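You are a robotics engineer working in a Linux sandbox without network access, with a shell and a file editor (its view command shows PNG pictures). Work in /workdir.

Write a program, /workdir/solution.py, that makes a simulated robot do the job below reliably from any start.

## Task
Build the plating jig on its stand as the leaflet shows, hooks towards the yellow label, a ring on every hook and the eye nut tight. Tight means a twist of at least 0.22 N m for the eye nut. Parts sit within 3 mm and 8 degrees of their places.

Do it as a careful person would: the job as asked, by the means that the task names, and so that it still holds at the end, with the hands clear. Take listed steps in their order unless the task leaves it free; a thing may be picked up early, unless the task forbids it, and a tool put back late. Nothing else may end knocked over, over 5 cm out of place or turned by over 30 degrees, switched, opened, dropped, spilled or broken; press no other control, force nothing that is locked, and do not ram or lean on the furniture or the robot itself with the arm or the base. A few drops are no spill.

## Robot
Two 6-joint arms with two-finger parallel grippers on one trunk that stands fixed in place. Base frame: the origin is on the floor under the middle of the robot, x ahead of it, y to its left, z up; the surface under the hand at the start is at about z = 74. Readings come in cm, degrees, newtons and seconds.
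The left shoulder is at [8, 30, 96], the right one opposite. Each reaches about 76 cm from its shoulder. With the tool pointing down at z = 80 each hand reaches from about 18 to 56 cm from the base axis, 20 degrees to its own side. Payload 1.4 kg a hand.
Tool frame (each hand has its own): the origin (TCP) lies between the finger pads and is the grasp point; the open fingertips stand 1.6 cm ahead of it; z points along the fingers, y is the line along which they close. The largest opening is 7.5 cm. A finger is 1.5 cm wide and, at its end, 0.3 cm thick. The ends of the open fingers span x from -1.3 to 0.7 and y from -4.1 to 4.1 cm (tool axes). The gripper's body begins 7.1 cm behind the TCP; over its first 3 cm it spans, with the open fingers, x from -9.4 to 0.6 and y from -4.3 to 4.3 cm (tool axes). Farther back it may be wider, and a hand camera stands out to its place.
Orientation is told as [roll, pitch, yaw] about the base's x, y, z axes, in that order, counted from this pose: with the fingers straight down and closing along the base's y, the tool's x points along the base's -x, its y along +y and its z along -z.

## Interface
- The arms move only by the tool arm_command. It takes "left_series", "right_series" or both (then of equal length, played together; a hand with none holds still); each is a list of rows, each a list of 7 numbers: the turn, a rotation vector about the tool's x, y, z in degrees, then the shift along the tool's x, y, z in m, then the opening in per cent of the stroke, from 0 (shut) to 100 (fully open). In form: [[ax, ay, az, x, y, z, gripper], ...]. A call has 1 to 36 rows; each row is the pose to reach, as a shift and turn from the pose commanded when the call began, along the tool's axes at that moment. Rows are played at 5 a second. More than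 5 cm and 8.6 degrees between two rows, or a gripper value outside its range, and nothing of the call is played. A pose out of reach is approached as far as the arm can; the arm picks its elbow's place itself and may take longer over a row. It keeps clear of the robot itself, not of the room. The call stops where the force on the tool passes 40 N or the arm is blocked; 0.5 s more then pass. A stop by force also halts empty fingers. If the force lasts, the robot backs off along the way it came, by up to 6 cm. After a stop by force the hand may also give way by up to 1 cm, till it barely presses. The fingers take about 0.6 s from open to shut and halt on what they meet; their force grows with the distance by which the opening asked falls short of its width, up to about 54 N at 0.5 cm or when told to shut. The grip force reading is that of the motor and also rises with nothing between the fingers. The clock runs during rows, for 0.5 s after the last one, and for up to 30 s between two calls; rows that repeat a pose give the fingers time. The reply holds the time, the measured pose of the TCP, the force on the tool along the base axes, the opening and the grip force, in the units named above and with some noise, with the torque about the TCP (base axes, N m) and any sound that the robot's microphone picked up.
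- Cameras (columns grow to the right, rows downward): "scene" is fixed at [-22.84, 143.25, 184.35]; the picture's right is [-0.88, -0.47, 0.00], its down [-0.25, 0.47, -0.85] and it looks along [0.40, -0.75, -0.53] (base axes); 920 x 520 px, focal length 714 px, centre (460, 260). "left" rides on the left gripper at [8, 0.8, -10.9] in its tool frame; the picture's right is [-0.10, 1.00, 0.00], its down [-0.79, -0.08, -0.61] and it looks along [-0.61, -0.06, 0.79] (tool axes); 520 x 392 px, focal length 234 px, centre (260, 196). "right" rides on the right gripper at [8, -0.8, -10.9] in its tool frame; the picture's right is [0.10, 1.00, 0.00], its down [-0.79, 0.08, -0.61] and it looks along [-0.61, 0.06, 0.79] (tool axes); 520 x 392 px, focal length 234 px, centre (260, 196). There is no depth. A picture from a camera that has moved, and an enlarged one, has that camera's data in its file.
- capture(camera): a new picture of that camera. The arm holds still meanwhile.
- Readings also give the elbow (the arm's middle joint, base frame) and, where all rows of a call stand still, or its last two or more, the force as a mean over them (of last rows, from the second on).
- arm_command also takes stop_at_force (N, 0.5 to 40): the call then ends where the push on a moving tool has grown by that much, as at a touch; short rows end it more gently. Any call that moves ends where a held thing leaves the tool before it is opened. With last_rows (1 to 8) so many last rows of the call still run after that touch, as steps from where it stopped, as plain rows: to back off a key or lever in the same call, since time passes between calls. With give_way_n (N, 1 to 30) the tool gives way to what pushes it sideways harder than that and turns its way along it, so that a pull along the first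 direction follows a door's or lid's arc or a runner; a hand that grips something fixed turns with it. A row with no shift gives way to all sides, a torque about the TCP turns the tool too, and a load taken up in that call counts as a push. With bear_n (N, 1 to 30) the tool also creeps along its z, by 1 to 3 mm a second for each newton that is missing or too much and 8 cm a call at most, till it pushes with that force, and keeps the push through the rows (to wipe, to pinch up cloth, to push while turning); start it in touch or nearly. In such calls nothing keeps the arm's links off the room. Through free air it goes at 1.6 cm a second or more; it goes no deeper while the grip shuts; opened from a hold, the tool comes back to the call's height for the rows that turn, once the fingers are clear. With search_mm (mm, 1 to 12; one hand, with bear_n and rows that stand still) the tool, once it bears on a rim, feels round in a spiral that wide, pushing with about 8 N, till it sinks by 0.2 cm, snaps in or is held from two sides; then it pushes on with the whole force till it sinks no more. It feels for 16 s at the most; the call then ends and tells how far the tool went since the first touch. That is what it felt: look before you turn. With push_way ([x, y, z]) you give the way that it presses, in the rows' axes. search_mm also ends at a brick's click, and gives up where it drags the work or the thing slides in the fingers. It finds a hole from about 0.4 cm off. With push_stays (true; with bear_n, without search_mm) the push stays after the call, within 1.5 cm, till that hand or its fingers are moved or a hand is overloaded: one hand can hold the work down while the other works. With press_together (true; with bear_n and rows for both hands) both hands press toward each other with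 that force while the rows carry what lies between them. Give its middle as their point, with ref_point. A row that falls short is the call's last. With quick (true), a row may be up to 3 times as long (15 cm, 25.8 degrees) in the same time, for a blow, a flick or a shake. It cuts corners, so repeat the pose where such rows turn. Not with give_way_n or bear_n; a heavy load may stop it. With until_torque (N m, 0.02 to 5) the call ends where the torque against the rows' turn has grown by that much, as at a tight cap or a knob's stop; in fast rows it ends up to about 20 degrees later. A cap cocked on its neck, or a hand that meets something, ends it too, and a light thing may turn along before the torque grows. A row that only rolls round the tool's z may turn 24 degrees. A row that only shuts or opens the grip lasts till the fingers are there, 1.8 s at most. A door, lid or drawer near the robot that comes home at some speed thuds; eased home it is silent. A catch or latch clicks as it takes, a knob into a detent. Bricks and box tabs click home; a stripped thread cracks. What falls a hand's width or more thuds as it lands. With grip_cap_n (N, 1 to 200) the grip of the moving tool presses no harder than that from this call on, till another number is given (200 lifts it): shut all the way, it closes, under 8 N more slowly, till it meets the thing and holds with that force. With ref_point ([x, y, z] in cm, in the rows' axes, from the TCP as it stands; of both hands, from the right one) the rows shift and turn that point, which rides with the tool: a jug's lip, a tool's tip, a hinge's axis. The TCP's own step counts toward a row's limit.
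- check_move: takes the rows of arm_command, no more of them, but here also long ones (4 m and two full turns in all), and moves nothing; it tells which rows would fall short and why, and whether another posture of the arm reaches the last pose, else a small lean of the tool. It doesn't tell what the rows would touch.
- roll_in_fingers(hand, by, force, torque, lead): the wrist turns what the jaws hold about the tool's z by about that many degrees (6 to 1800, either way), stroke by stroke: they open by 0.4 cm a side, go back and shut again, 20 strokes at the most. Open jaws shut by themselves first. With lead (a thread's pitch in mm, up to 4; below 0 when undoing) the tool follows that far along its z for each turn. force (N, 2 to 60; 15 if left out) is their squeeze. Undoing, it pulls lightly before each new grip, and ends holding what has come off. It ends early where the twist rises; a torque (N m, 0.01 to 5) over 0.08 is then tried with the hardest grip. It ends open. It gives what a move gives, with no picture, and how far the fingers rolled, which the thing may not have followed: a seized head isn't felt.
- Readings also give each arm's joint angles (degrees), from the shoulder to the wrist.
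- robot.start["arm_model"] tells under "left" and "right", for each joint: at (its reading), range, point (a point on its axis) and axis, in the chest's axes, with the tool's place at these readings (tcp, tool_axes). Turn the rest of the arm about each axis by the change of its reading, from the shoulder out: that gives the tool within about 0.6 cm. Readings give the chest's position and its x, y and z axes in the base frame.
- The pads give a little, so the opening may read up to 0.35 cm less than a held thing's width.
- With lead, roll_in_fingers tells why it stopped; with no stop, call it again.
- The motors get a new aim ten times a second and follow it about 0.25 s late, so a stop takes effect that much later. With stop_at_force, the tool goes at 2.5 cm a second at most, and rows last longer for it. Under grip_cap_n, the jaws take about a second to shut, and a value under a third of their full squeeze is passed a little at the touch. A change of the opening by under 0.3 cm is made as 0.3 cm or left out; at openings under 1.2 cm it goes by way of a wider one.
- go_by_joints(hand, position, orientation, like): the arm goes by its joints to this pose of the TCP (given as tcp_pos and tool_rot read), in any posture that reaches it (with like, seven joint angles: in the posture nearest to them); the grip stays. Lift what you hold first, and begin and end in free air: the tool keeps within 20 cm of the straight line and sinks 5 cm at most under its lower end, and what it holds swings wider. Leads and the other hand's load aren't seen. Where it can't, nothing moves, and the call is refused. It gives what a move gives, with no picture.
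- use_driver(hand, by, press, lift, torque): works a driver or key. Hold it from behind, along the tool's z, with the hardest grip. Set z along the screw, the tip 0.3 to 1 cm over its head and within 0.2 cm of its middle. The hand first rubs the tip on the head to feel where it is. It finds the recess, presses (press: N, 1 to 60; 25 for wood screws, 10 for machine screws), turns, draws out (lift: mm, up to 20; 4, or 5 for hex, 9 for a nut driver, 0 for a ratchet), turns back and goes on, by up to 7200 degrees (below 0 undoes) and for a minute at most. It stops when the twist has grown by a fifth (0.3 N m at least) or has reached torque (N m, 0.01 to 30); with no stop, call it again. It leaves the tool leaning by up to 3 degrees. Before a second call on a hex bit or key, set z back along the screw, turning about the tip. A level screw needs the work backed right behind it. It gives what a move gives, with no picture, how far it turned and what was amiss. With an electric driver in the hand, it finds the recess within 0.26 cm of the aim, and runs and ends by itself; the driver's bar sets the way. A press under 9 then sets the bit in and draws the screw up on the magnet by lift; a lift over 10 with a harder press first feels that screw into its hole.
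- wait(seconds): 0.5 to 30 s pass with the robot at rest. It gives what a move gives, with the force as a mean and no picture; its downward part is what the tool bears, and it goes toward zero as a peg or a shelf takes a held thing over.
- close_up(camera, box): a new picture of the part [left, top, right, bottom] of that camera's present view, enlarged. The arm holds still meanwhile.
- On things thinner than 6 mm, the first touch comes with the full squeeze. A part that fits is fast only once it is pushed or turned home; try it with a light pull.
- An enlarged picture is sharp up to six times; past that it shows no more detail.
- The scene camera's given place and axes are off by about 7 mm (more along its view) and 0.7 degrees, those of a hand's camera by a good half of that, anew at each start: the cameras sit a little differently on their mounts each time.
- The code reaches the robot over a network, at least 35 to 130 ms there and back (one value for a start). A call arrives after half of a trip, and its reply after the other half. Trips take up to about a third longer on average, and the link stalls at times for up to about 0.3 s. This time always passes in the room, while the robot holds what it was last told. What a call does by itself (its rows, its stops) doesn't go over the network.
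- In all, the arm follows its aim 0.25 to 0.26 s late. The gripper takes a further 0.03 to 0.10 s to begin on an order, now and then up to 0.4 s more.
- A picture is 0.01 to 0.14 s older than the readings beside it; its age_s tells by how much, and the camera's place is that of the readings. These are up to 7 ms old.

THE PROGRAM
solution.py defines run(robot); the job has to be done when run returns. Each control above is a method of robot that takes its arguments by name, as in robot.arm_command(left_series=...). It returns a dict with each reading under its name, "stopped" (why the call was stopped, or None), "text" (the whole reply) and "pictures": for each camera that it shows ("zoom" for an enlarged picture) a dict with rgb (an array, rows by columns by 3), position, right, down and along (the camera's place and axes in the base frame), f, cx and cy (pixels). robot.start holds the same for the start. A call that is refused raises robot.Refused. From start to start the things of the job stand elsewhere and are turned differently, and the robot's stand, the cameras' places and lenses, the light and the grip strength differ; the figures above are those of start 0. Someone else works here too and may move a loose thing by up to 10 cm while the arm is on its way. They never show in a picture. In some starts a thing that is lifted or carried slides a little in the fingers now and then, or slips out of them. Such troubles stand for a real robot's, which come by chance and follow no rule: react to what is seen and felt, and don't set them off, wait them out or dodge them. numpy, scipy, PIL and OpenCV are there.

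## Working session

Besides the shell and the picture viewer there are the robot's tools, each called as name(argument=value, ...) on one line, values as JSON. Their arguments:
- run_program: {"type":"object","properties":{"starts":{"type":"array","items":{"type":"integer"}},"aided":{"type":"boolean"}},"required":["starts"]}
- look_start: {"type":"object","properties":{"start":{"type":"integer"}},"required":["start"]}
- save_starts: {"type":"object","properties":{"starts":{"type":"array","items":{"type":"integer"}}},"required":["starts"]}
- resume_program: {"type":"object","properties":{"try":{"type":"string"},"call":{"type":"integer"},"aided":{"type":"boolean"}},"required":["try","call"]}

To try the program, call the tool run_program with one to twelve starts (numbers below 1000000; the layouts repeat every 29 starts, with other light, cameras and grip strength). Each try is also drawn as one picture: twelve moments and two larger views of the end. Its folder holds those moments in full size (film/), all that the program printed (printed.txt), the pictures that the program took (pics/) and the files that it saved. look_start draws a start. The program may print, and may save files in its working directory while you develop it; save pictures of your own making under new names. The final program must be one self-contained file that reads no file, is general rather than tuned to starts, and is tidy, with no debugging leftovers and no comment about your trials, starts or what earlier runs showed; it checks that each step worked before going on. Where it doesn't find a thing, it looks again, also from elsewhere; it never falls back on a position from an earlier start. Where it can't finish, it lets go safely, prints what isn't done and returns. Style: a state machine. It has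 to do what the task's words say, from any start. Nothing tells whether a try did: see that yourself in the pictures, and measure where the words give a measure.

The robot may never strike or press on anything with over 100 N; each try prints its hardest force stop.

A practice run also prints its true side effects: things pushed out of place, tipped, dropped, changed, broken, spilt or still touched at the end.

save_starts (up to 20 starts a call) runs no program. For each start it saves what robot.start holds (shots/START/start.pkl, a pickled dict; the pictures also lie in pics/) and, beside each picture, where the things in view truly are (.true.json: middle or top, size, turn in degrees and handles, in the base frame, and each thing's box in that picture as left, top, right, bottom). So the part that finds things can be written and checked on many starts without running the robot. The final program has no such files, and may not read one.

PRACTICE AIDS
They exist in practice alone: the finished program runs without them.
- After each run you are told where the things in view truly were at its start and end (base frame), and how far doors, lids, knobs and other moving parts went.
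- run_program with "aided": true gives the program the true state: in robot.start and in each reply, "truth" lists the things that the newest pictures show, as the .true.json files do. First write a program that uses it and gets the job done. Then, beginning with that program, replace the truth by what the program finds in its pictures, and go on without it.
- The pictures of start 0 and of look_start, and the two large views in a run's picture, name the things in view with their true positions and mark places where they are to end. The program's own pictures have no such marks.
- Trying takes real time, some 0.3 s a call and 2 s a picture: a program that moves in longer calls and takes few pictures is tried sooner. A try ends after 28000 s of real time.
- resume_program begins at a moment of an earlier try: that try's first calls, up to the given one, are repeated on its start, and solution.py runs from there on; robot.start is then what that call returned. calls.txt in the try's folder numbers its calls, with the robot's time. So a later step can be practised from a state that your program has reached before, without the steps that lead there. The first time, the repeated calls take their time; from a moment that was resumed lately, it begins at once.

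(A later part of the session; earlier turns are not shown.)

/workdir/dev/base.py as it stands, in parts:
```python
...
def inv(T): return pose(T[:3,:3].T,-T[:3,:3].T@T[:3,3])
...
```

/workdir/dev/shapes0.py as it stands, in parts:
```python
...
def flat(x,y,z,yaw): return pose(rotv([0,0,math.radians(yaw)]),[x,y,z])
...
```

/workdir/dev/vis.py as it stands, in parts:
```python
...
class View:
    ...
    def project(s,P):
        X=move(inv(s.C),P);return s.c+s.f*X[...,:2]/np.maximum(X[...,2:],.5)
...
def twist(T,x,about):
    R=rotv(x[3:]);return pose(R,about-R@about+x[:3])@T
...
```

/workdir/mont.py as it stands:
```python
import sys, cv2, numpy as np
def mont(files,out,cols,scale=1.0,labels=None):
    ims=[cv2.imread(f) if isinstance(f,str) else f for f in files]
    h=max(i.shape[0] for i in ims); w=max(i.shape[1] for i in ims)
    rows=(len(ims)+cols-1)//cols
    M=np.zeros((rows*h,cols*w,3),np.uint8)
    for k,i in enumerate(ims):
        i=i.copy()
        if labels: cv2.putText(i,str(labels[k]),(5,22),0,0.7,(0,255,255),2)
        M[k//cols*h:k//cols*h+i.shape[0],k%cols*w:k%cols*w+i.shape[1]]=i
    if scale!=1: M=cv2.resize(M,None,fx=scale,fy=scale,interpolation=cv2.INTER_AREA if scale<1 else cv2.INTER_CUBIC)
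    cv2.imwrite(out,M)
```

View /workdir/v/a.png

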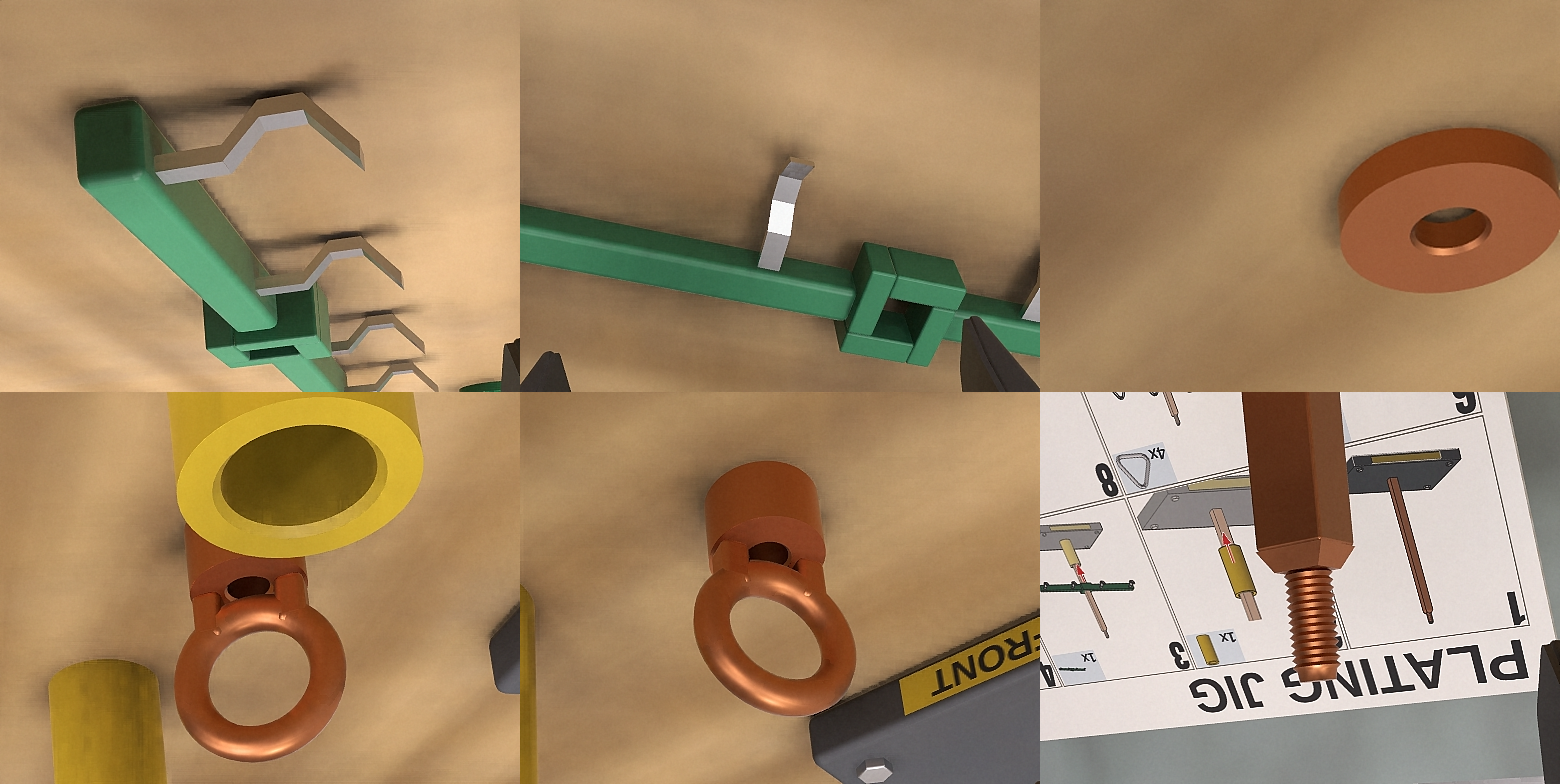

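View /workdir/v/b.png

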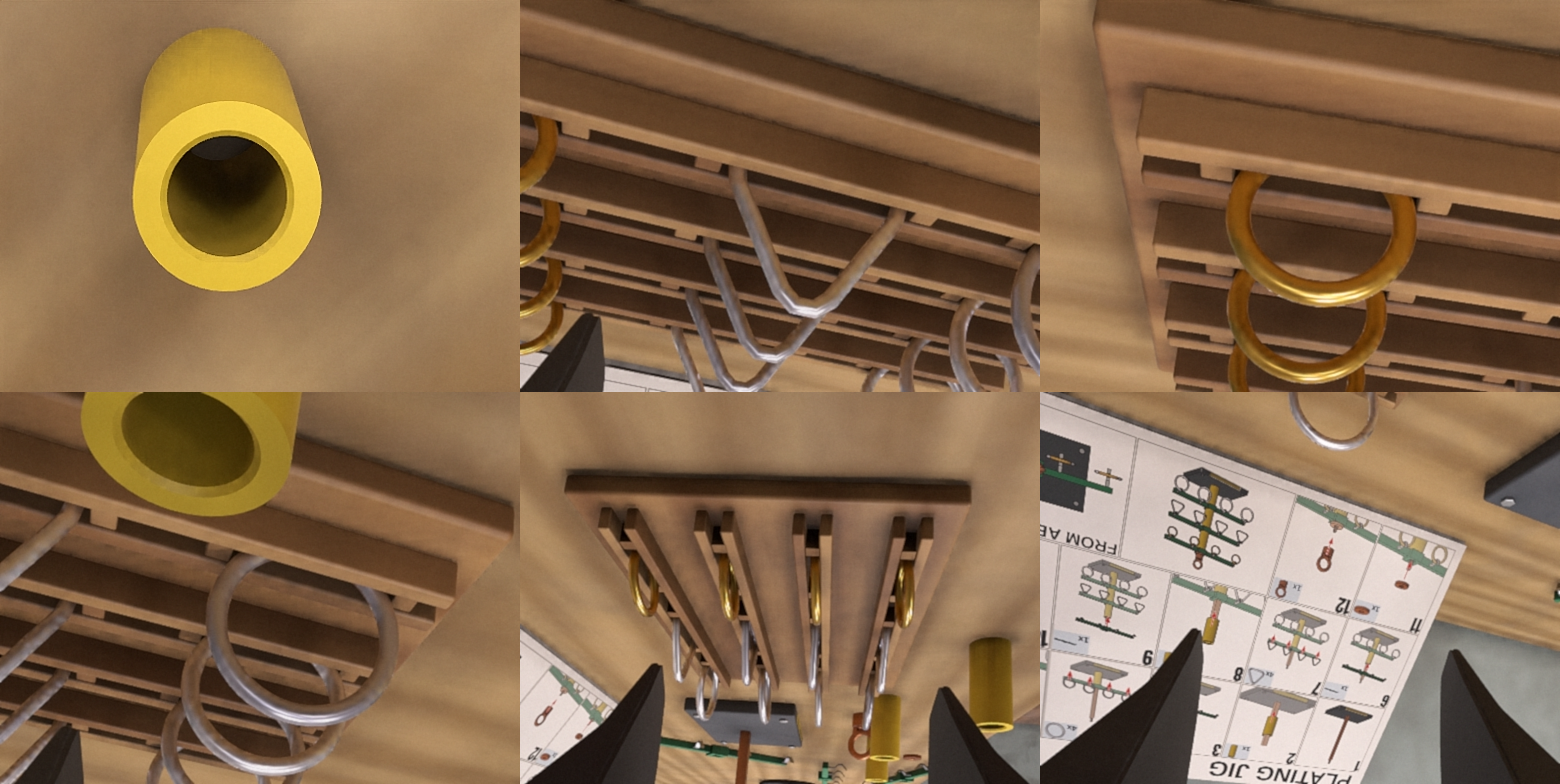

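```bash
cd /workdir; cat dev/ba.py; python -c "
import pickle,numpy as np,cv2
from mont import mont
L=pickle.load(open('runs/009_start3/log.pkl','rb'))
Z=[np.ascontiguousarray(l['pic']['rgb'][:,:,::-1]) for l in L if l.get('tag')=='zoom']
mont(Z[:1],'v/a.png',1,3.0)
mont(Z[5:6],'v/b.png',1,3.0)
for l in L:
  if l.get('tag')=='zoom': print({k:np.round(v,2) for k,v in l['pic'].items() if k!='rgb'})
print(pickle.load(open('dev/cal1.pkl','rb')))
" | cut -c1-400 | head -60
```

```text
for f in ('base','kin','vis','shapes0'): exec(open(f'dev/{f}.py').read())
from mont import *
from scipy.optimize import least_squares
from scipy.sparse import lil_matrix
np.set_printoptions(precision=2,suppress=True,linewidth=170)
HANDS=Shape(finger_pieces(7.5))
views=[]
for run in ('008_start3','008_start32'):
    L=pickle.load(open(f'runs/{run}/log.pkl','rb'))
    tint={l['side']:wood_tint(View(l['pic'])) for l in L if l.get('tag')=='s'}
    for l in L:
        if l.get('tag') in('survey',):
            v=View(l['pic'],tint[l['side']]);v.C0=v.C.copy();v.l=l;v.run=run;views.append(v)
gs,gb,gt=dict(GS),dict(GB),dict(r=1.39,h=6.)
P0=np.array([(54,8.5,0)]+[(38.9,-3.3,0),(38.1,12.9,0),(33.4,-17.4,0)]+[(31.2,43.8,163),(43.7,49.4,0),(61.6,27.5,55)],float)
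def poses(P,off): return [flat(p[0],p[1],74,p[2])@flat(off if k>3 else 0,0,0,0) for k,p in enumerate(P)]
P=P0.copy();off=1.15;pc=np.zeros(7)
for rnd in range(6):
    sh=[Shape(stand_pieces(gs))]+[Shape(tube_pieces(gt))]*3+[Shape(bar_pieces(gb))]*3
    items=list(zip(sh,poses(P,off)))
    for v in views:
        if rnd<2: v.C=v.C0.copy()
        v.o=fit_cam(v,items,(HANDS,inv(CAM[v.l['side']])),*(((8,5,3,2,2),20) if rnd<2 else ((3,2),0)))
    good=[v for v in views if v.o['frac']>.6]
    keys=[(gs,k) for k in gs]+[(gb,k) for k in gb if k not in('hole','h')]+[(gt,'r')]
    def unpack(x):
        for (g,k),val in zip(keys,x): g[k]=val
        n=len(keys);return x[n:n+21].reshape(7,3),x[n+21],x[n+22:]
    def pts(x):
        Px,o,_=unpack(x);V=[np.vstack([a for a,_ in pc_]) for pc_ in [stand_pieces(gs)]+[tube_pieces(gt)]*3+[bar_pieces(gb)]*3]
        W=[move(T,a) for T,a in zip(poses(Px,o),V)];out=[]
        for v in good:
            X=np.zeros((len(v.o['e']),3))
            for k in range(7):
                m=v.o['own']==k;ed=sh[k].edges[v.o['e'][m]];t=v.o['t'][m][:,None];X[m]=W[k][ed[:,0]]*(1-t)+W[k][ed[:,1]]*t
            out.append(X)
        return out
    def res(x):
        pcx=x[-7:];out=[]
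        for v,X in zip(good,pts(x)):
            d=v.project(X)-v.c;u=v.c+d*(1+pcx[3]/100+pcx[4]/100*(d**2).sum(1,keepdims=True)/v.f**2)
            own=v.o['own'];out.append(((v.o['m']-pcx[:2]-u)*v.o['N']).sum(1)-np.where(own==0,pcx[2],np.where(own<4,pcx[5],pcx[6])))
        return out
    x=np.r_[[g[k] for g,k in keys],P.ravel(),off,pc]
    for it in range(3):
        r0=res(x);Js=[]
        for j in range(len(x)):
            y=x.copy();y[j]+=1e-4;Js.append([(a-b)/1e-4 for a,b in zip(res(y),r0)])
        n=len(keys);pw=np.full(len(x),1.);pw[n+3:n+21]=np.tile([1e3,1e3,10],6);pw[n+5:n+12:3]=1e4;x0=x.copy();x0[n+3:n+21]=P0[1:].ravel()
        H=np.diag(pw);b=pw*(x0-x);keep=[]
        for i,(v,X) in enumerate(zip(good,pts(x))):
            A=-np.array([J[i] for J in Js]).T;g=slopes(v,X,v.o['N']);B=-np.c_[g,np.cross(X-v.C[:3,3],g)];w=1/(1+(r0[i]/.5)**2)
            Bi=np.linalg.inv(B.T@(B*w[:,None])+1e-3*np.eye(6));AB=A.T@(B*w[:,None])
            H+=A.T@(A*w[:,None])-AB@Bi@AB.T;b+=A.T@(w*r0[i])-AB@Bi@(B.T@(w*r0[i]));keep.append((Bi,B.T@(w*r0[i]),AB))
        dx=np.linalg.solve(H,b);x=x+dx
        for v,(Bi,br,AB) in zip(good,keep): v.C=twist(v.C,Bi@(br-AB.T@dx),v.C[:3,3])
    P,off,pc=unpack(x);print(len(good),np.sqrt((np.concatenate(res(x))**2).mean()),{k:round(float(g[k]),3) for g,k in keys},P[0],off,pc)
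pickle.dump([dict(run=v.run,side=v.l['side'],C=v.C,C0=v.C0,q=np.array(v.l['r'][v.l['side']+'_joint angles'])[[0,1,3,4,5,6]],cmd=v.l['cmd'],frac=v.o['frac'],n=len(v.o['e'])) for v in good],open('dev/cal1.pkl','wb'))

R=np.concatenate(res(x));own=np.concatenate([v.o['own'] for v in good])
print([ (k,round(R[own==k].std(),2)) for k in range(7)]);print(P-P0)
{'position': array([39.57, 19.52, 81.59]), 'right': array([-0.97,  0.24,  0.07]), 'down': array([0.09, 0.08, 0.99]), 'along': array([ 0.23,  0.97, -0.1 ]), 'f': np.float64(1189.5), 'cx': np.float64(188.7), 'cy': np.float64(514.2), 'age_s': np.float64(0.05)}
{'position': array([33.31, 41.86, 93.26]), 'right': array([-0.26,  0.97,  0.02]), 'down': array([0.69, 0.17, 0.7 ]), 'along': array([ 0.67,  0.2 , -0.71]), 'f': np.float64(778.8), 'cx': np.float64(236.7), 'cy': np.float64(431.0), 'age_s': np.float64(0.04)}
{'position': array([17.75, 39.08, 86.76]), 'right': array([0.8 , 0.6 , 0.05]), 'down': array([ 0.14, -0.27,  0.95]), 'along': array([ 0.59, -0.76, -0.3 ]), 'f': np.float64(1728.2), 'cx': np.float64(208.2), 'cy': np.float64(687.8), 'age_s': np.float64(0.02)}
{'position': array([33.45, 23.73, 88.05]), 'right': array([0.96, 0.27, 0.07]), 'down': array([-0.02, -0.2 ,  0.98]), 'along': array([ 0.28, -0.94, -0.18]), 'f': np.float64(1168.3), 'cx': np.float64(235.0), 'cy': np.float64(591.0), 'age_s': np.float64(0.05)}
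{'position': array([25.07, 12.5 , 90.47]), 'right': array([0.58, 0.81, 0.04]), 'down': array([ 0.26, -0.24,  0.93]), 'along': array([ 0.77, -0.53, -0.35]), 'f': np.float64(1075.2), 'cx': np.float64(220.9), 'cy': np.float64(548.0), 'age_s': np.float64(0.05)}
{'position': array([ 39.11,  17.13, 100.69]), 'right': array([0.53, 0.85, 0.07]), 'down': array([-0.12, -0.01,  0.99]), 'along': array([ 0.84, -0.53,  0.09]), 'f': np.float64(1065.0), 'cx': np.float64(219.0), 'cy': np.float64(405.7), 'age_s': np.float64(0.04)}
{'position': array([ 33.3 ,  16.92, 101.17]), 'right': array([ 0.7 ,  0.71, -0.02]), 'down': array([ 0.61, -0.58,  0.54]), 'along': array([ 0.38, -0.39, -0.84]), 'f': np.float64(1429.4), 'cx': np.float64(201.9), 'cy': np.float64(624.2), 'age_s': np.float64(0.04)}
{'position': array([ 21.62, -24.89,  86.72]), 'right': array([-0.26,  0.96, -0.06]), 'down': array([0.18, 0.11, 0.98]), 'along': array([ 0.95,  0.24, -0.2 ]), 'f': np.float64(856.0), 'cx': np.float64(309.5), 'cy': np.float64(425.0), 'age_s': np.float64(0.05)}
{'position': array([ 21.36, -29.17,  86.82]), 'right': array([-0.07,  1.  , -0.06]), 'down': array([0.19, 0.08, 0.98]), 'along': array([ 0.98,  0.05, -0.19]), 'f': np.float64(1146.2), 'cx': np.float64(304.2), 'cy': np.float64(517.3), 'age_s': np.float64(0.04)}
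{'position': array([ 22.52, -16.87,  88.84]), 'right': array([-0.26,  0.96, -0.05]), 'down': array([0.26, 0.12, 0.96]), 'along': array([ 0.93,  0.24, -0.28]), 'f': np.float64(861.7), 'cx': np.float64(309.8), 'cy': np.float64(446.8), 'age_s': np.float64(0.04)}
{'position': array([ 43.03, -52.54,  89.25]), 'right': array([-0.99,  0.1 , -0.07]), 'down': array([-0.04,  0.22,  0.97]), 'along': array([ 0.11,  0.97, -0.21]), 'f': np.float64(508.4), 'cx': np.float64(278.5), 'cy': np.float64(337.4), 'age_s': np.float64(0.03)}
{'position': array([ 32.45, -18.94,  93.96]), 'right': array([-0.33,  0.94, -0.08]), 'down': array([0.02, 0.09, 1.  ]), 'along': array([ 0.94,  0.33, -0.05]), 'f': np.float64(456.8), 'cx': np.float64(283.5), 'cy': np.float64(295.7), 'age_s': np.float64(0.05)}
[{'run': '008_start3', 'side': 'left', 'C': array([[ 1.87011310e-01,  3.72661468e-01,  9.08928050e-01,
         1.99776499e+01],
       [ 9.69715772e-01,  7.79300122e-02, -2.31469729e-01,
         3.67296299e+01],
       [-1.57092623e-01,  9.24689323e-01, -3.46801909e-01,
         1.05585214e+02],
       [ 0.00000000e+00,  0.00000000e+00,  0.00000000e+00,
         1.00000000e+00]]), 'C0': array([[ 1.90285705e-01,  3.54989999e-01,  9.15299651e-01,
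         2.00700000e+01],
       [ 9.64695691e-01,  1.05307186e-01, -2.41397227e-01,
         3.68800000e+01],
       [-1.82081232e-01,  9.28920071e-01, -3.22418870e-01,
         1.05660000e+02],
       [ 0.00000000e+00,  0.00000000e+00,  0.00000000e+00,
         1.00000000e+00]]), 'q': array([-20.1, -15.7, 114.5,  56.1,  65.5, -17. ]), 'cmd': array([[-8.46293876e-01,  1.25975147e-01,  5.17606933e-01,
         3.24264704e+01],
       [-4.87411383e-03,  9.69765330e-01, -2.43990670e-01,
         3.36936914e+01],
       [-5.32694019e-01, -2.09010685e-01, -8.20092443e-01,
         1.01649506e+02],
       [ 0.00000000e+00,  0.00000000e+00,  0.00000000e+00,
         1.00000000e+00]]), 'frac': np.float64(0.8898678414096917), 'n': 202}, {'run': '008_start3', 'side': 'left', 'C': array([[ 5.90498061e-01, -5.38508388e-02,  8.05240416e-01,
         2.00758681e+01],
       [ 7.35743024e-01, -3.74114512e-01, -5.64553394e-01,
         2.16228797e+01],
       [ 3.31653799e-01,  9.25817703e-01, -1.81293515e-01,
         1.00763164e+02],
       [ 0.00000000e+00,  0.00000000e+00,  0.00000000e+00,
         1.00000000e+00]]), 'C0': array([[ 6.02693666e-01, -3.85948640e-02,  7.97038758e-01,
         2.01700000e+01],
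       [ 7.41804641e-01, -3.41011233e-01, -5.77440226e-01,
         2.16000000e+01],
       [ 2.94085396e-01,  9.39266616e-01, -1.76895461e-01,
         1.00890000e+02],
       [ 0.00000000e+00,  0.00000000e+00,  0.00000000e+00,
         1.00000000e+00]]), 'q': array([ 41.3, -23. , 131.1,  29.5, 104.2,  -4.2]), 'cmd': array([[-0.51116758,  0.54031327,  0.66840802, 30.8076551 ],
       [ 0.53367117,  0.80913855, -0.24594692, 13.78517851],
       [-0.67372308,  0.23099   , -0.70195501, 98.11692862],
       [ 0.        ,  0.        ,  0.        ,  1.        ]]), 'frac': np.float64(0.9), 'n': 153}, {'run': '008_start3', 'side': 'left', 'C': array([[ 9.47957819e-01, -3.13362021e-01, -5.63934130e-02,
         3.43802160e+01],
       [-2.76894933e-01, -7.23927879e-01, -6.31868359e-01,
         3.12298996e+01],
       [ 1.57178782e-01,  6.14599602e-01, -7.73021449e-01,
         1.12899903e+02],
       [ 0.00000000e+00,  0.00000000e+00,  0.00000000e+00,
         1.00000000e+00]]), 'C0': array([[ 9.53436403e-01, -2.95785223e-01, -5.89077858e-02,
         3.45100000e+01],
       [-2.56773459e-01, -6.93655641e-01, -6.72985321e-01,
```

View /workdir/v/a.png

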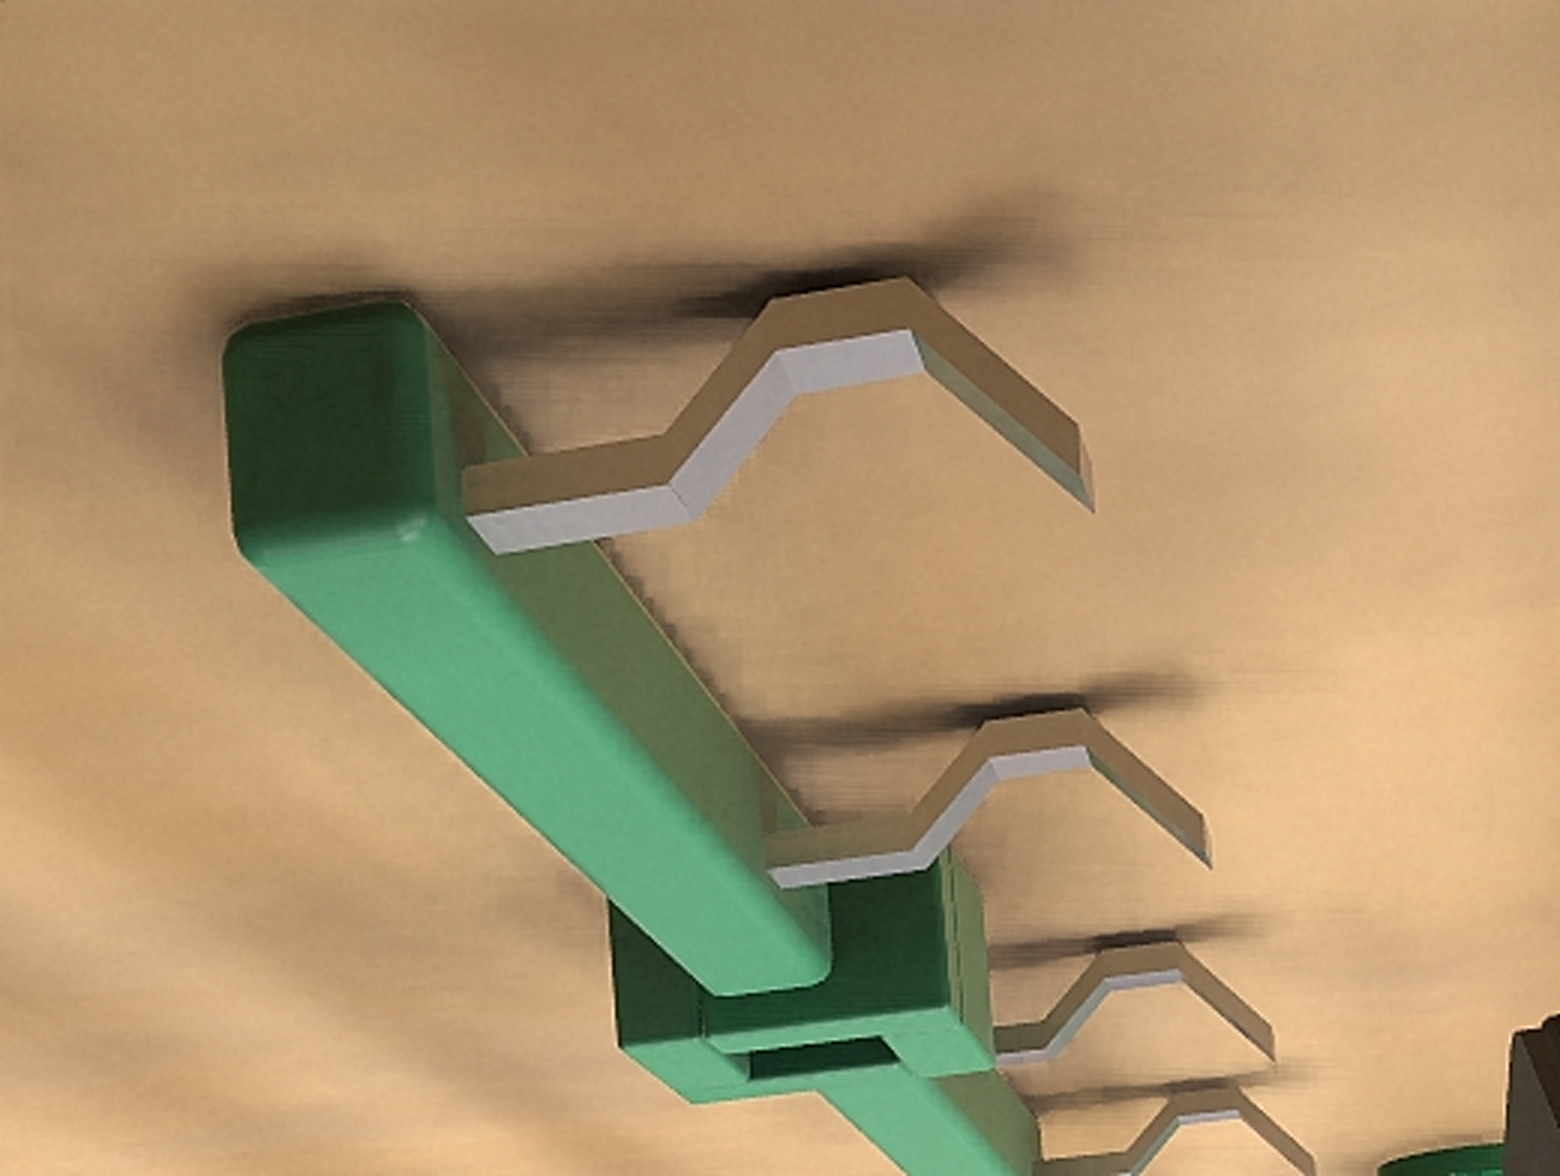

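View /workdir/v/b.png

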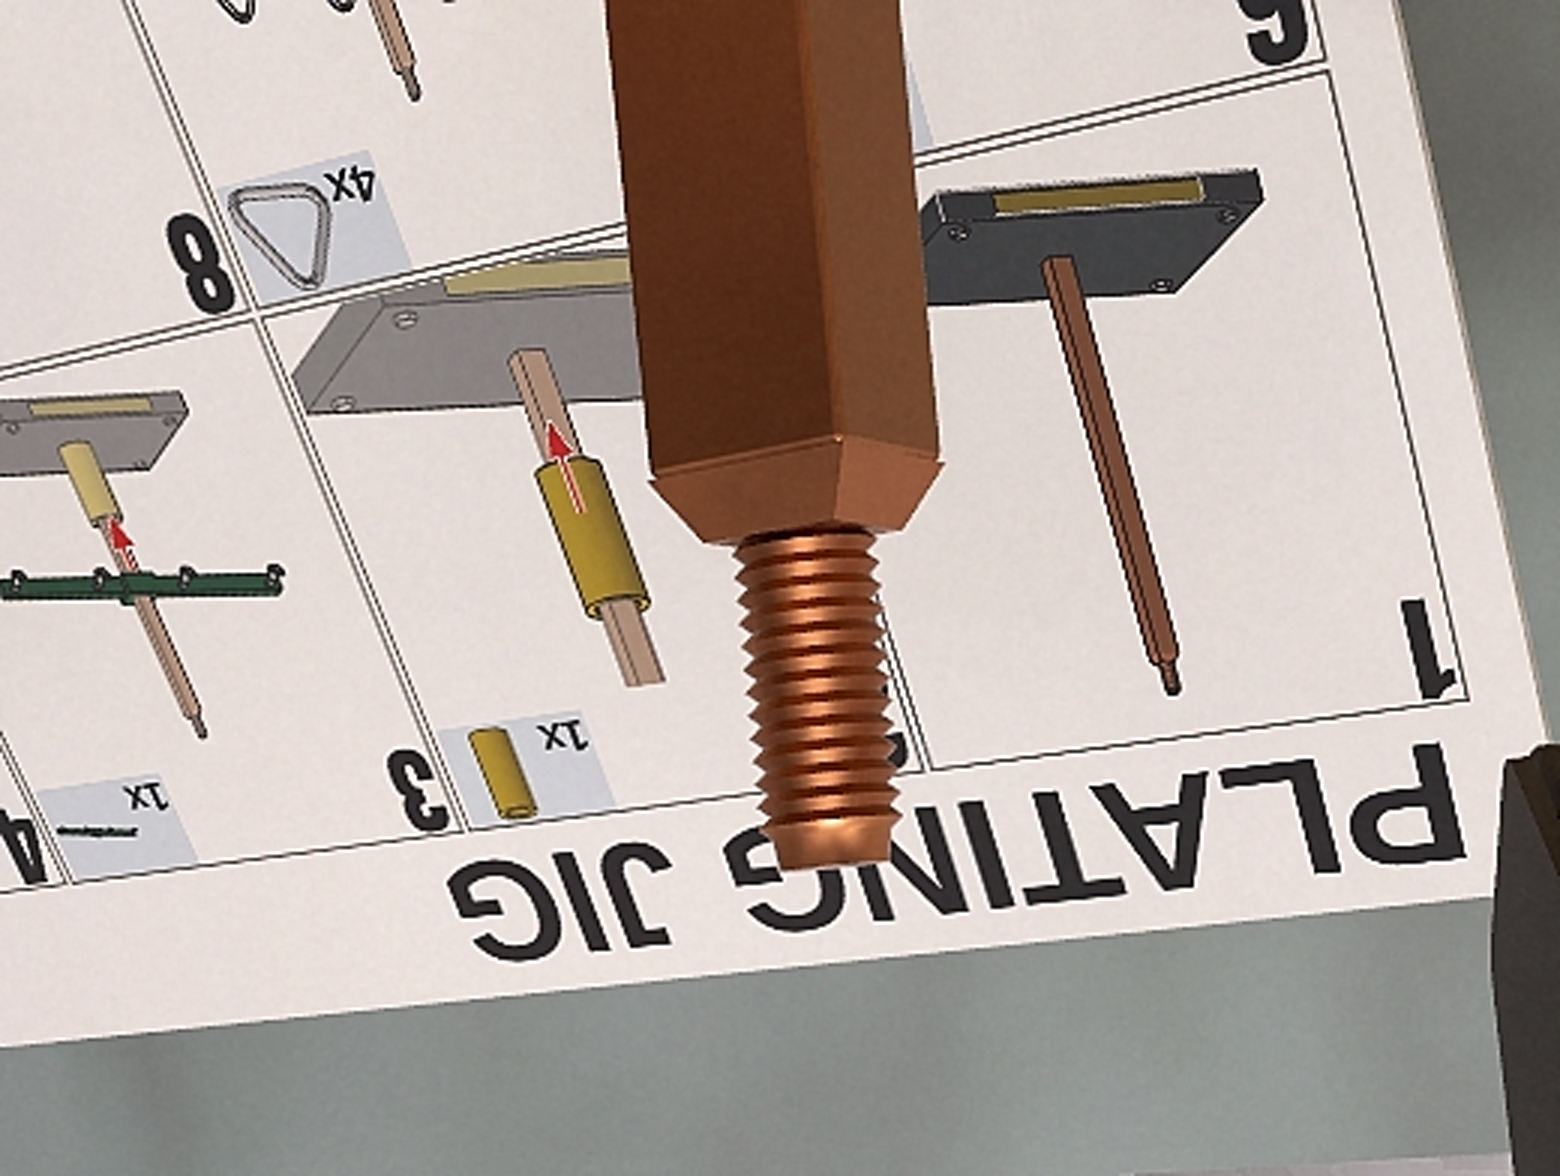

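```bash
cd /workdir; cat > /tmp/h.py <<'E'
for f in ('base','kin','vis','shapes0'): exec(open(f'dev/{f}.py').read())
from scipy.optimize import least_squares
np.set_printoptions(precision=2,suppress=True,linewidth=170)
L=pickle.load(open('runs/009_start3/log.pkl','rb'));Z=[l for l in L if l.get('tag')=='zoom']
v=View(Z[0]['pic']);C0=inv(flat(44.85,49.4,74,0))@v.C
obs=[]
def add(i,y,top,u): obs.append((i,y,top,u))
for i,u in enumerate([(467,517),(672,485),(780,352),(910,330),(1080,477)]): add(i,(-12,-1),1,u)
for i,u in enumerate([(465,466),(665,433),(771,298),(905,277),(1079,426)]): add(i,(-12,-1),0,u)
for i,u in enumerate([(497,553),(694,519),(794,393),(924,371),(1094,513)]): add(i,(-12,1),1,u)
for i,u in enumerate([(770,870),(916,850),(996,758),(1087,746),(1204,848)]): add(i,(-4,-1),1,u)
for i,u in zip((2,3,4),[(985,720),(1085,708),(1203,815)]): add(i,(-4,-1),0,u)
for i,u in zip((1,2,3,4),[(1047,1047),(1108,980),(1180,970),(1274,1050)]): add(i,(4,-1),1,u)
for i,u in zip((2,3,4),[(1100,950),(1179,941),(1273,1025)]): add(i,(4,-1),0,u)
for i,u in zip((2,3),[(1171,1094),(1236,1087)]): add(i,(12,-1),0,u)
for i,u in zip((2,3),[(1177,1117),(1238,1109)]): add(i,(12,-1),1,u)
def res(x):
    v.C=twist(C0,x[:6],C0[:3,3]);X,Zt=x[6:11],x[11:16];th,w,hb,aw,a0,a1,Ln=x[16:]
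    P=[(-X[i],y[0]+y[1]*w,Zt[i]-(0 if t else th)) for i,y,t,u in obs];U=[o[3] for o in obs]
    P+=[(hb,-hb,1.6),(-hb,-hb,1.6),(hb,hb,1.6),(-hb,hb,1.6),(aw,-Ln,a0),(-aw,-Ln,a0),(-aw,-Ln,a1),(aw,-Ln,a1)]
    U+=[(617,1047),(953,1008),(690,1105),(996,1069),(221,325),(420,296),(432,535),(234,562)]
    return np.r_[(v.project(np.array(P))*3-U).ravel(),(hb-1.4)*30]
x=np.r_[np.zeros(6),.5,1.5,2,2.7,3.6,1,1,.3,.3,1,.25,.3,1.4,.5,.2,1.4,13]
s=least_squares(res,x);print(s.x[:6],s.x[6:11],s.x[11:16],s.x[16:],np.abs(s.fun).max(),s.fun.std())
E
python /tmp/h.py; python -c "
import pickle,numpy as np,cv2
from mont import mont
L=pickle.load(open('runs/009_start3/log.pkl','rb'))
Z=[np.ascontiguousarray(l['pic']['rgb'][:,:,::-1]) for l in L if l.get('tag')=='zoom']
mont([Z[2][:,260:],Z[3][:,130:390],Z[4][:,130:390]],'v/a.png',3,2.0)
mont([Z[1][130:,260:],Z[6][60:322,100:360]],'v/b.png',2,3.0)
"
```

```text
[ 0.07  0.01 -0.04  0.03 -0.01 -0.01] [0.51 1.59 2.18 2.88 3.68] [1.01 1.   0.4  0.4  1.28] [ 0.27  0.28  1.4   0.53  0.12  1.35 13.04] 6.245115386815655 1.7195678325418609
```

View /workdir/v/a.png

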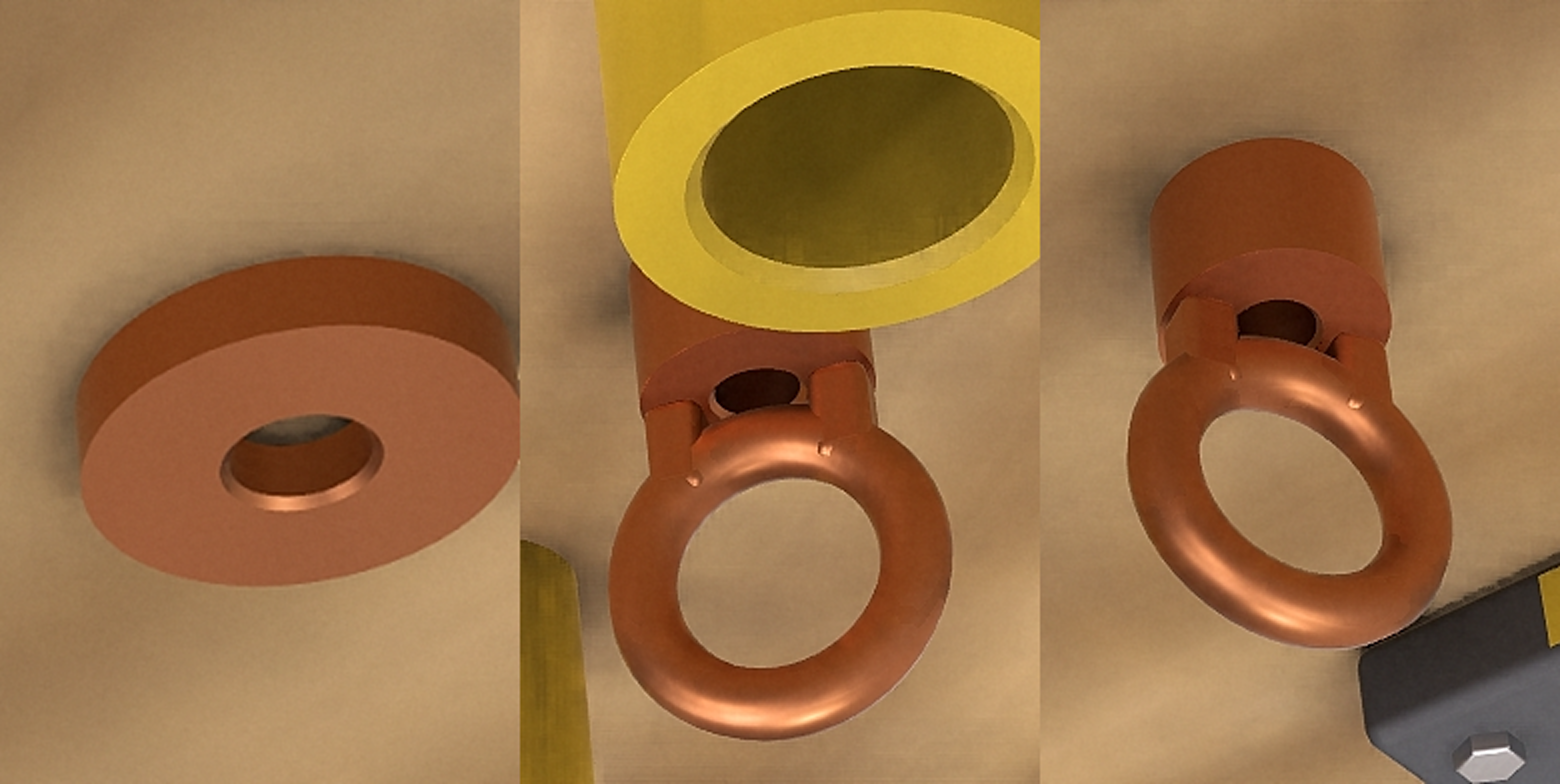

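View /workdir/v/b.png

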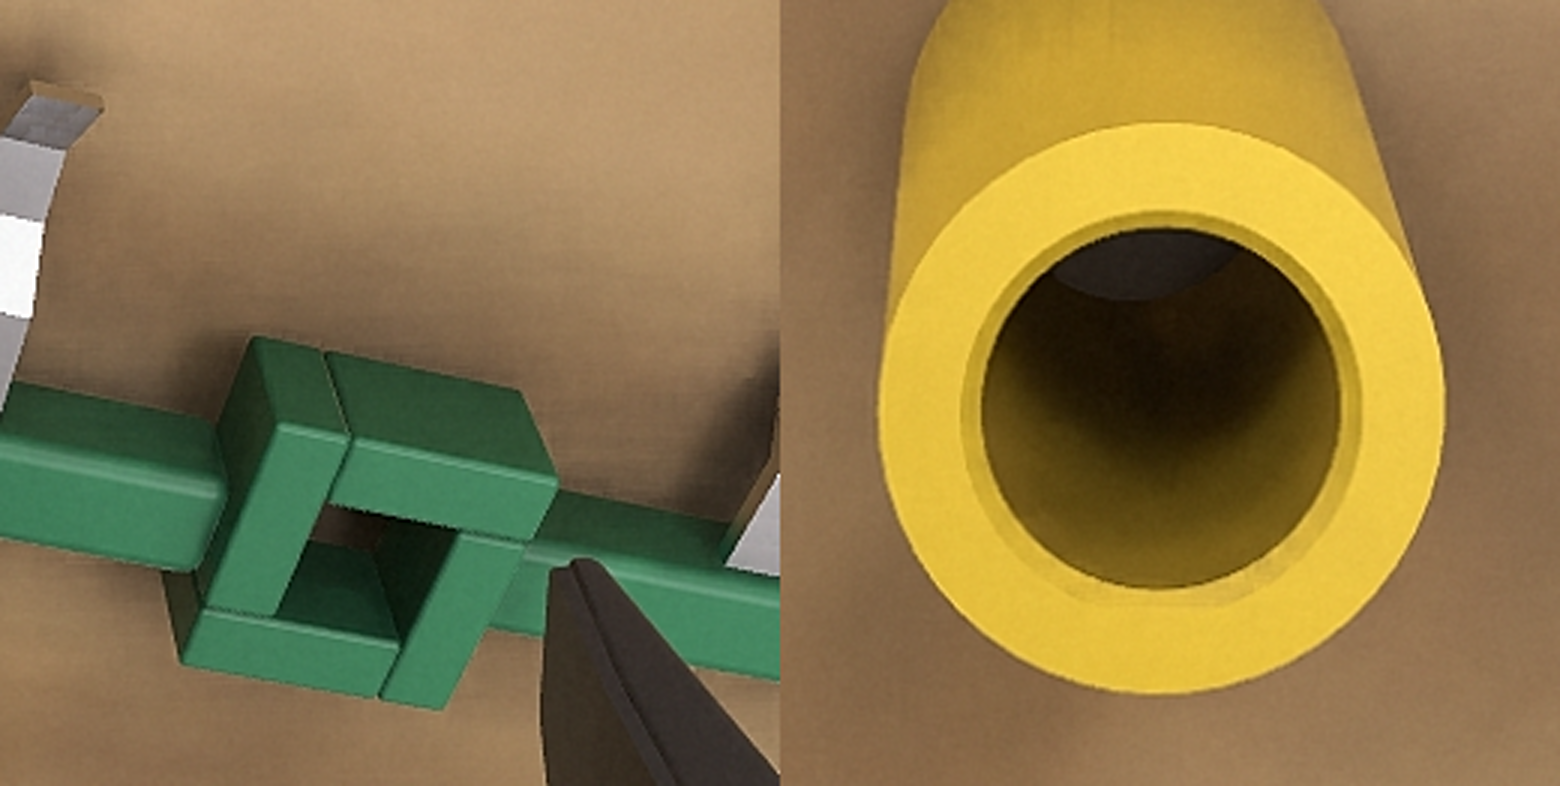

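```bash
cd /workdir; python - <<'E'
import pickle,json,glob,numpy as np
np.set_printoptions(precision=2,suppress=True,linewidth=170)
s=pickle.load(open('shots/0/start.pkl','rb'));print(list(s.keys()));print(s['arm_model']['left'])
print(open(glob.glob('shots/0/pics/*left.true.json')[0]).read()[:600])
for S in range(29):
    s=pickle.load(open(f'shots/{S}/start.pkl','rb'))
    th={}
    for f in glob.glob(f'shots/{S}/pics/*.true.json'):
        j=json.load(open(f));j=j if isinstance(j,list) else j.get('things',j)
        for t in j:
            p=t.get('middle',t.get('top'));th[(t['name'],tuple(p))]=t
    names={}
    for (n,p) in th: names[n]=names.get(n,0)+1
    print(S,s['chest position'],np.array(s['left_tcp_pos']),names)
E
```

```text
['stopped', 'text', 'time', 'left_tcp_pos', 'left_tool_rot', 'left_ft_force', 'left_wrist_torque', 'left_grip_width', 'left_grasp_force', 'left_joint angles', 'left_elbow', 'right_tcp_pos', 'right_tool_rot', 'right_ft_force', 'right_wrist_torque', 'right_grip_width', 'right_grasp_force', 'right_joint angles', 'right_elbow', 'chest position', 'chest axes', 'pictures', 'arm_model']
{'at': [-0.32, 26.27, 0.0, 92.79, 60.74, 90.74, -0.89], 'range': [[-148.0, 173.0], [-88.0, 118.0], [0.0, 0.0], [2.0, 175.0], [-88.0, 88.0], [2.0, 178.0], [-118.0, 118.0]], 'point': [[6.0, 30.0, -4.09], [8.0, 30.01, 0.0], [8.0, 30.01, 0.0], [19.68, 30.07, 23.67], [44.01, 30.21, 17.02], [47.99, 30.23, 9.63], [44.05, 30.26, 6.09]], 'axis': [[0.0, 0.0, -1.0], [-0.0055, 1.0, 0.0], [0.0, 0.0, 0.0], [-0.0055, 1.0, 0.0], [-0.0055, 1.0, 0.0], [1.0, 0.0055, 0.0035], [-0.0035, -0.0129, 0.9999]], 'slides': [False, False, False, False, False, False, False], 'tcp': [39.7, 30.47, -7.03], 'tool_axes': [[-0.9999, 0.0099, -0.0033], [0.0099, 0.9999, 0.0129], [0.0035, 0.0129, -0.9999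]]}
{"time_s": 0.0, "things": [{"name": "spacer tube", "centre": [46.6, 21.9, 77.0], "size": [2.8, 2.7, 6.0], "yaw": 49.0, "tilt": 0, "foot_top_z": [74.0, 80.0], "box": [167, 153, 203, 200]}, {"name": "hook bar", "centre": [36.0, 34.7, 74.8], "size": [26.0, 5.1, 1.6], "yaw": -101.0, "tilt": 0, "foot_top_z": [74.0, 75.6], "box": [148, 5, 440, 92]}, {"name": "large ring", "centre": [46.4, -13.7, 77.4], "size": [4.9, 0.5, 4.9], "yaw": -90.0, "tilt": 4, "foot_top_z": [74.9, 79.8]}, {"name": "large ring", "centre": [50.2, -13.7, 77.4], "size": [4.9, 0.5, 4.9], "yaw": -90.0, "tilt": 4, "foot_top_z": [74Traceback (most recent call last):
  File "<stdin>", line 11, in <module>
TypeError: 'NoneType' object is not iterable
```

```bash
cd /workdir; python - <<'E'
import pickle,json,glob,numpy as np
np.set_printoptions(precision=1,suppress=True,linewidth=200)
LAY={}
for S in range(29):
    s=pickle.load(open(f'shots/{S}/start.pkl','rb'))
    th={}
    for f in glob.glob(f'shots/{S}/pics/*.true.json'):
        for t in json.load(open(f))['things']:
            th[(t['name'],tuple(t['centre']))]=t
    L={}
    for (n,p),t in th.items(): L.setdefault(n,[]).append(list(p[:2])+[t.get('yaw')])
    LAY[S]=L
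    r=min(L['large ring']);f=lambda n:' '.join('(%.0f,%.0f%s)'%(a,b,',%d'%c if n=='hook bar' else '') for a,b,c in L.get(n,[]))
    print(S,s['chest position'][2],r[:2],'T',f('spacer tube'),'B',f('hook bar'),'W',f('copper washer'),'N',f('eye nut'),[k for k in L if k not in('spacer tube','hook bar','copper washer','eye nut','large ring','small ring','triangle ring')])
pickle.dump(LAY,open('dev/lay.pkl','wb'))
E
```

```text
0 96.0 [46.4, -13.7] T (47,22) (66,-5) (41,-7) B (36,35,-101) (51,41,101) (72,36,-39) W  N  []
1 95.98 [41.4, -3.7] T (43,19) (31,-4) (30,8) B (35,51,-87) (46,59,90) (65,48,-135) W  N  []
2 96.01 [36.4, -3.7] T (23,-1) (34,30) (45,4) B (67,43,78) (40,49,95) (49,42,-86) W  N  []
3 95.99 [41.4, -13.7] T (39,-3) (38,13) (33,-17) B (31,44,73) (44,49,-90) (62,28,-35) W  N  []
4 96.02 [41.4, -13.7] T (33,16) (27,-16) (33,1) B (33,35,-93) (42,46,101) (62,27,108) W  N  []
5 96.0 [36.4, 1.3] T (28,14) (58,15) (57,22) B (30,58,86) (43,56,-94) (71,49,67) W  N  []
6 96.0 [41.4, -13.7] T (48,27) (36,1) (44,7) B (30,38,90) (38,32,-93) (67,36,27) W  N  []
7 95.98 [41.4, -8.7] T (35,11) (51,27) (31,39) B (38,42,-89) (48,44,-83) (61,44,82) W  N  []
8 96.0 [41.4, -3.7] T (55,8) (40,2) (35,18) B (36,44,107) (56,53,45) (65,34,-11) W  N  []
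9 96.0 [36.4, -13.7] T (41,10) (41,25) (45,-5) B (39,46,-76) (67,37,-97) (51,32,-94) W  N  []
10 95.97 [41.4, -8.7] T (43,1) (68,22) (56,24) B (35,42,56) (50,48,94) (61,48,97) W  N  []
11 95.99 [36.4, -8.7] T (73,22) (39,14) (26,-5) B (29,42,72) (42,38,-83) (66,42,14) W  N  []
12 96.01 [46.4, -18.7] T (35,10) (45,-10) (52,-9) B (38,34,-110) (50,30,-90) (70,24,-77) W  N  []
13 96.0 [41.4, -18.7] T (30,-17) (66,5) B (38,36,90) (49,35,-91) (73,22,166) W  N  []
14 96.0 [31.4, -3.7] T (36,32) (44,5) (55,18) B (25,28,-109) (37,50,-89) (50,42,111) W  N  []
15 96.0 [36.4, 1.3] T (35,34) (23,25) (42,36) B (25,46,87) (46,57,-79) (60,45,110) W  N  []
16 95.99 [46.4, -18.7] T (38,6) (51,7) (38,13) B (41,34,104) (52,29,-90) (71,21,-19) W  N  []
17 96.0 [36.4, -8.7] T (62,25) (32,8) (34,18) B (31,41,-83) (43,41,104) (60,45,95) W  N  []
18 96.0 [41.4, -13.7] T (46,-3) (31,38) (38,1) B (37,32,-90) (52,42,94) (67,32,60) W  N  []
19 96.0 [36.4, -3.7] T (34,29) (37,22) (30,-8) B (31,47,-92) (48,44,78) (72,33,-78) W  N  []
20 95.99 [46.4, -8.7] T (41,4) (47,44) (46,2) B (36,40,-79) (60,27,1) (75,48,-65) W  N  []
21 95.99 [41.4, -3.7] T (66,30) (31,1) (41,17) B (38,48,-78) (48,51,-90) (57,44,-83) W  N  []
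22 96.01 [36.4, 1.3] T (26,15) (33,34) (27,-9) B (29,58,92) (38,51,94) (55,53,143) W  N  []
23 96.02 [41.4, -13.7] T (39,-1) (36,9) (60,19) B (33,41,-118) (46,38,-92) (76,32,-18) W  N  []
24 96.0 [46.4, -13.7] T (35,42) (36,27) (44,9) B (44,38,-86) (52,35,-89) (78,39,-97) W  N  []
25 96.01 [41.4, -8.7] T (54,39) (30,45) (54,-0) B (38,51,90) (46,35,-95) (65,27,-12) W  N  []
26 96.0 [36.4, 1.3] T (35,18) (29,20) B (31,61,-105) (70,52,127) (50,56,112) W  N  []
27 95.99 [41.4, -3.7] T (65,30) (42,2) (46,14) B (34,41,-106) (45,43,-88) (62,57,-134) W  N  []
28 96.02 [36.4, 21.3] T (40,34) (29,15) (59,45) B (31,76,-62) (48,83,-88) (66,72,45) W  N  []
```

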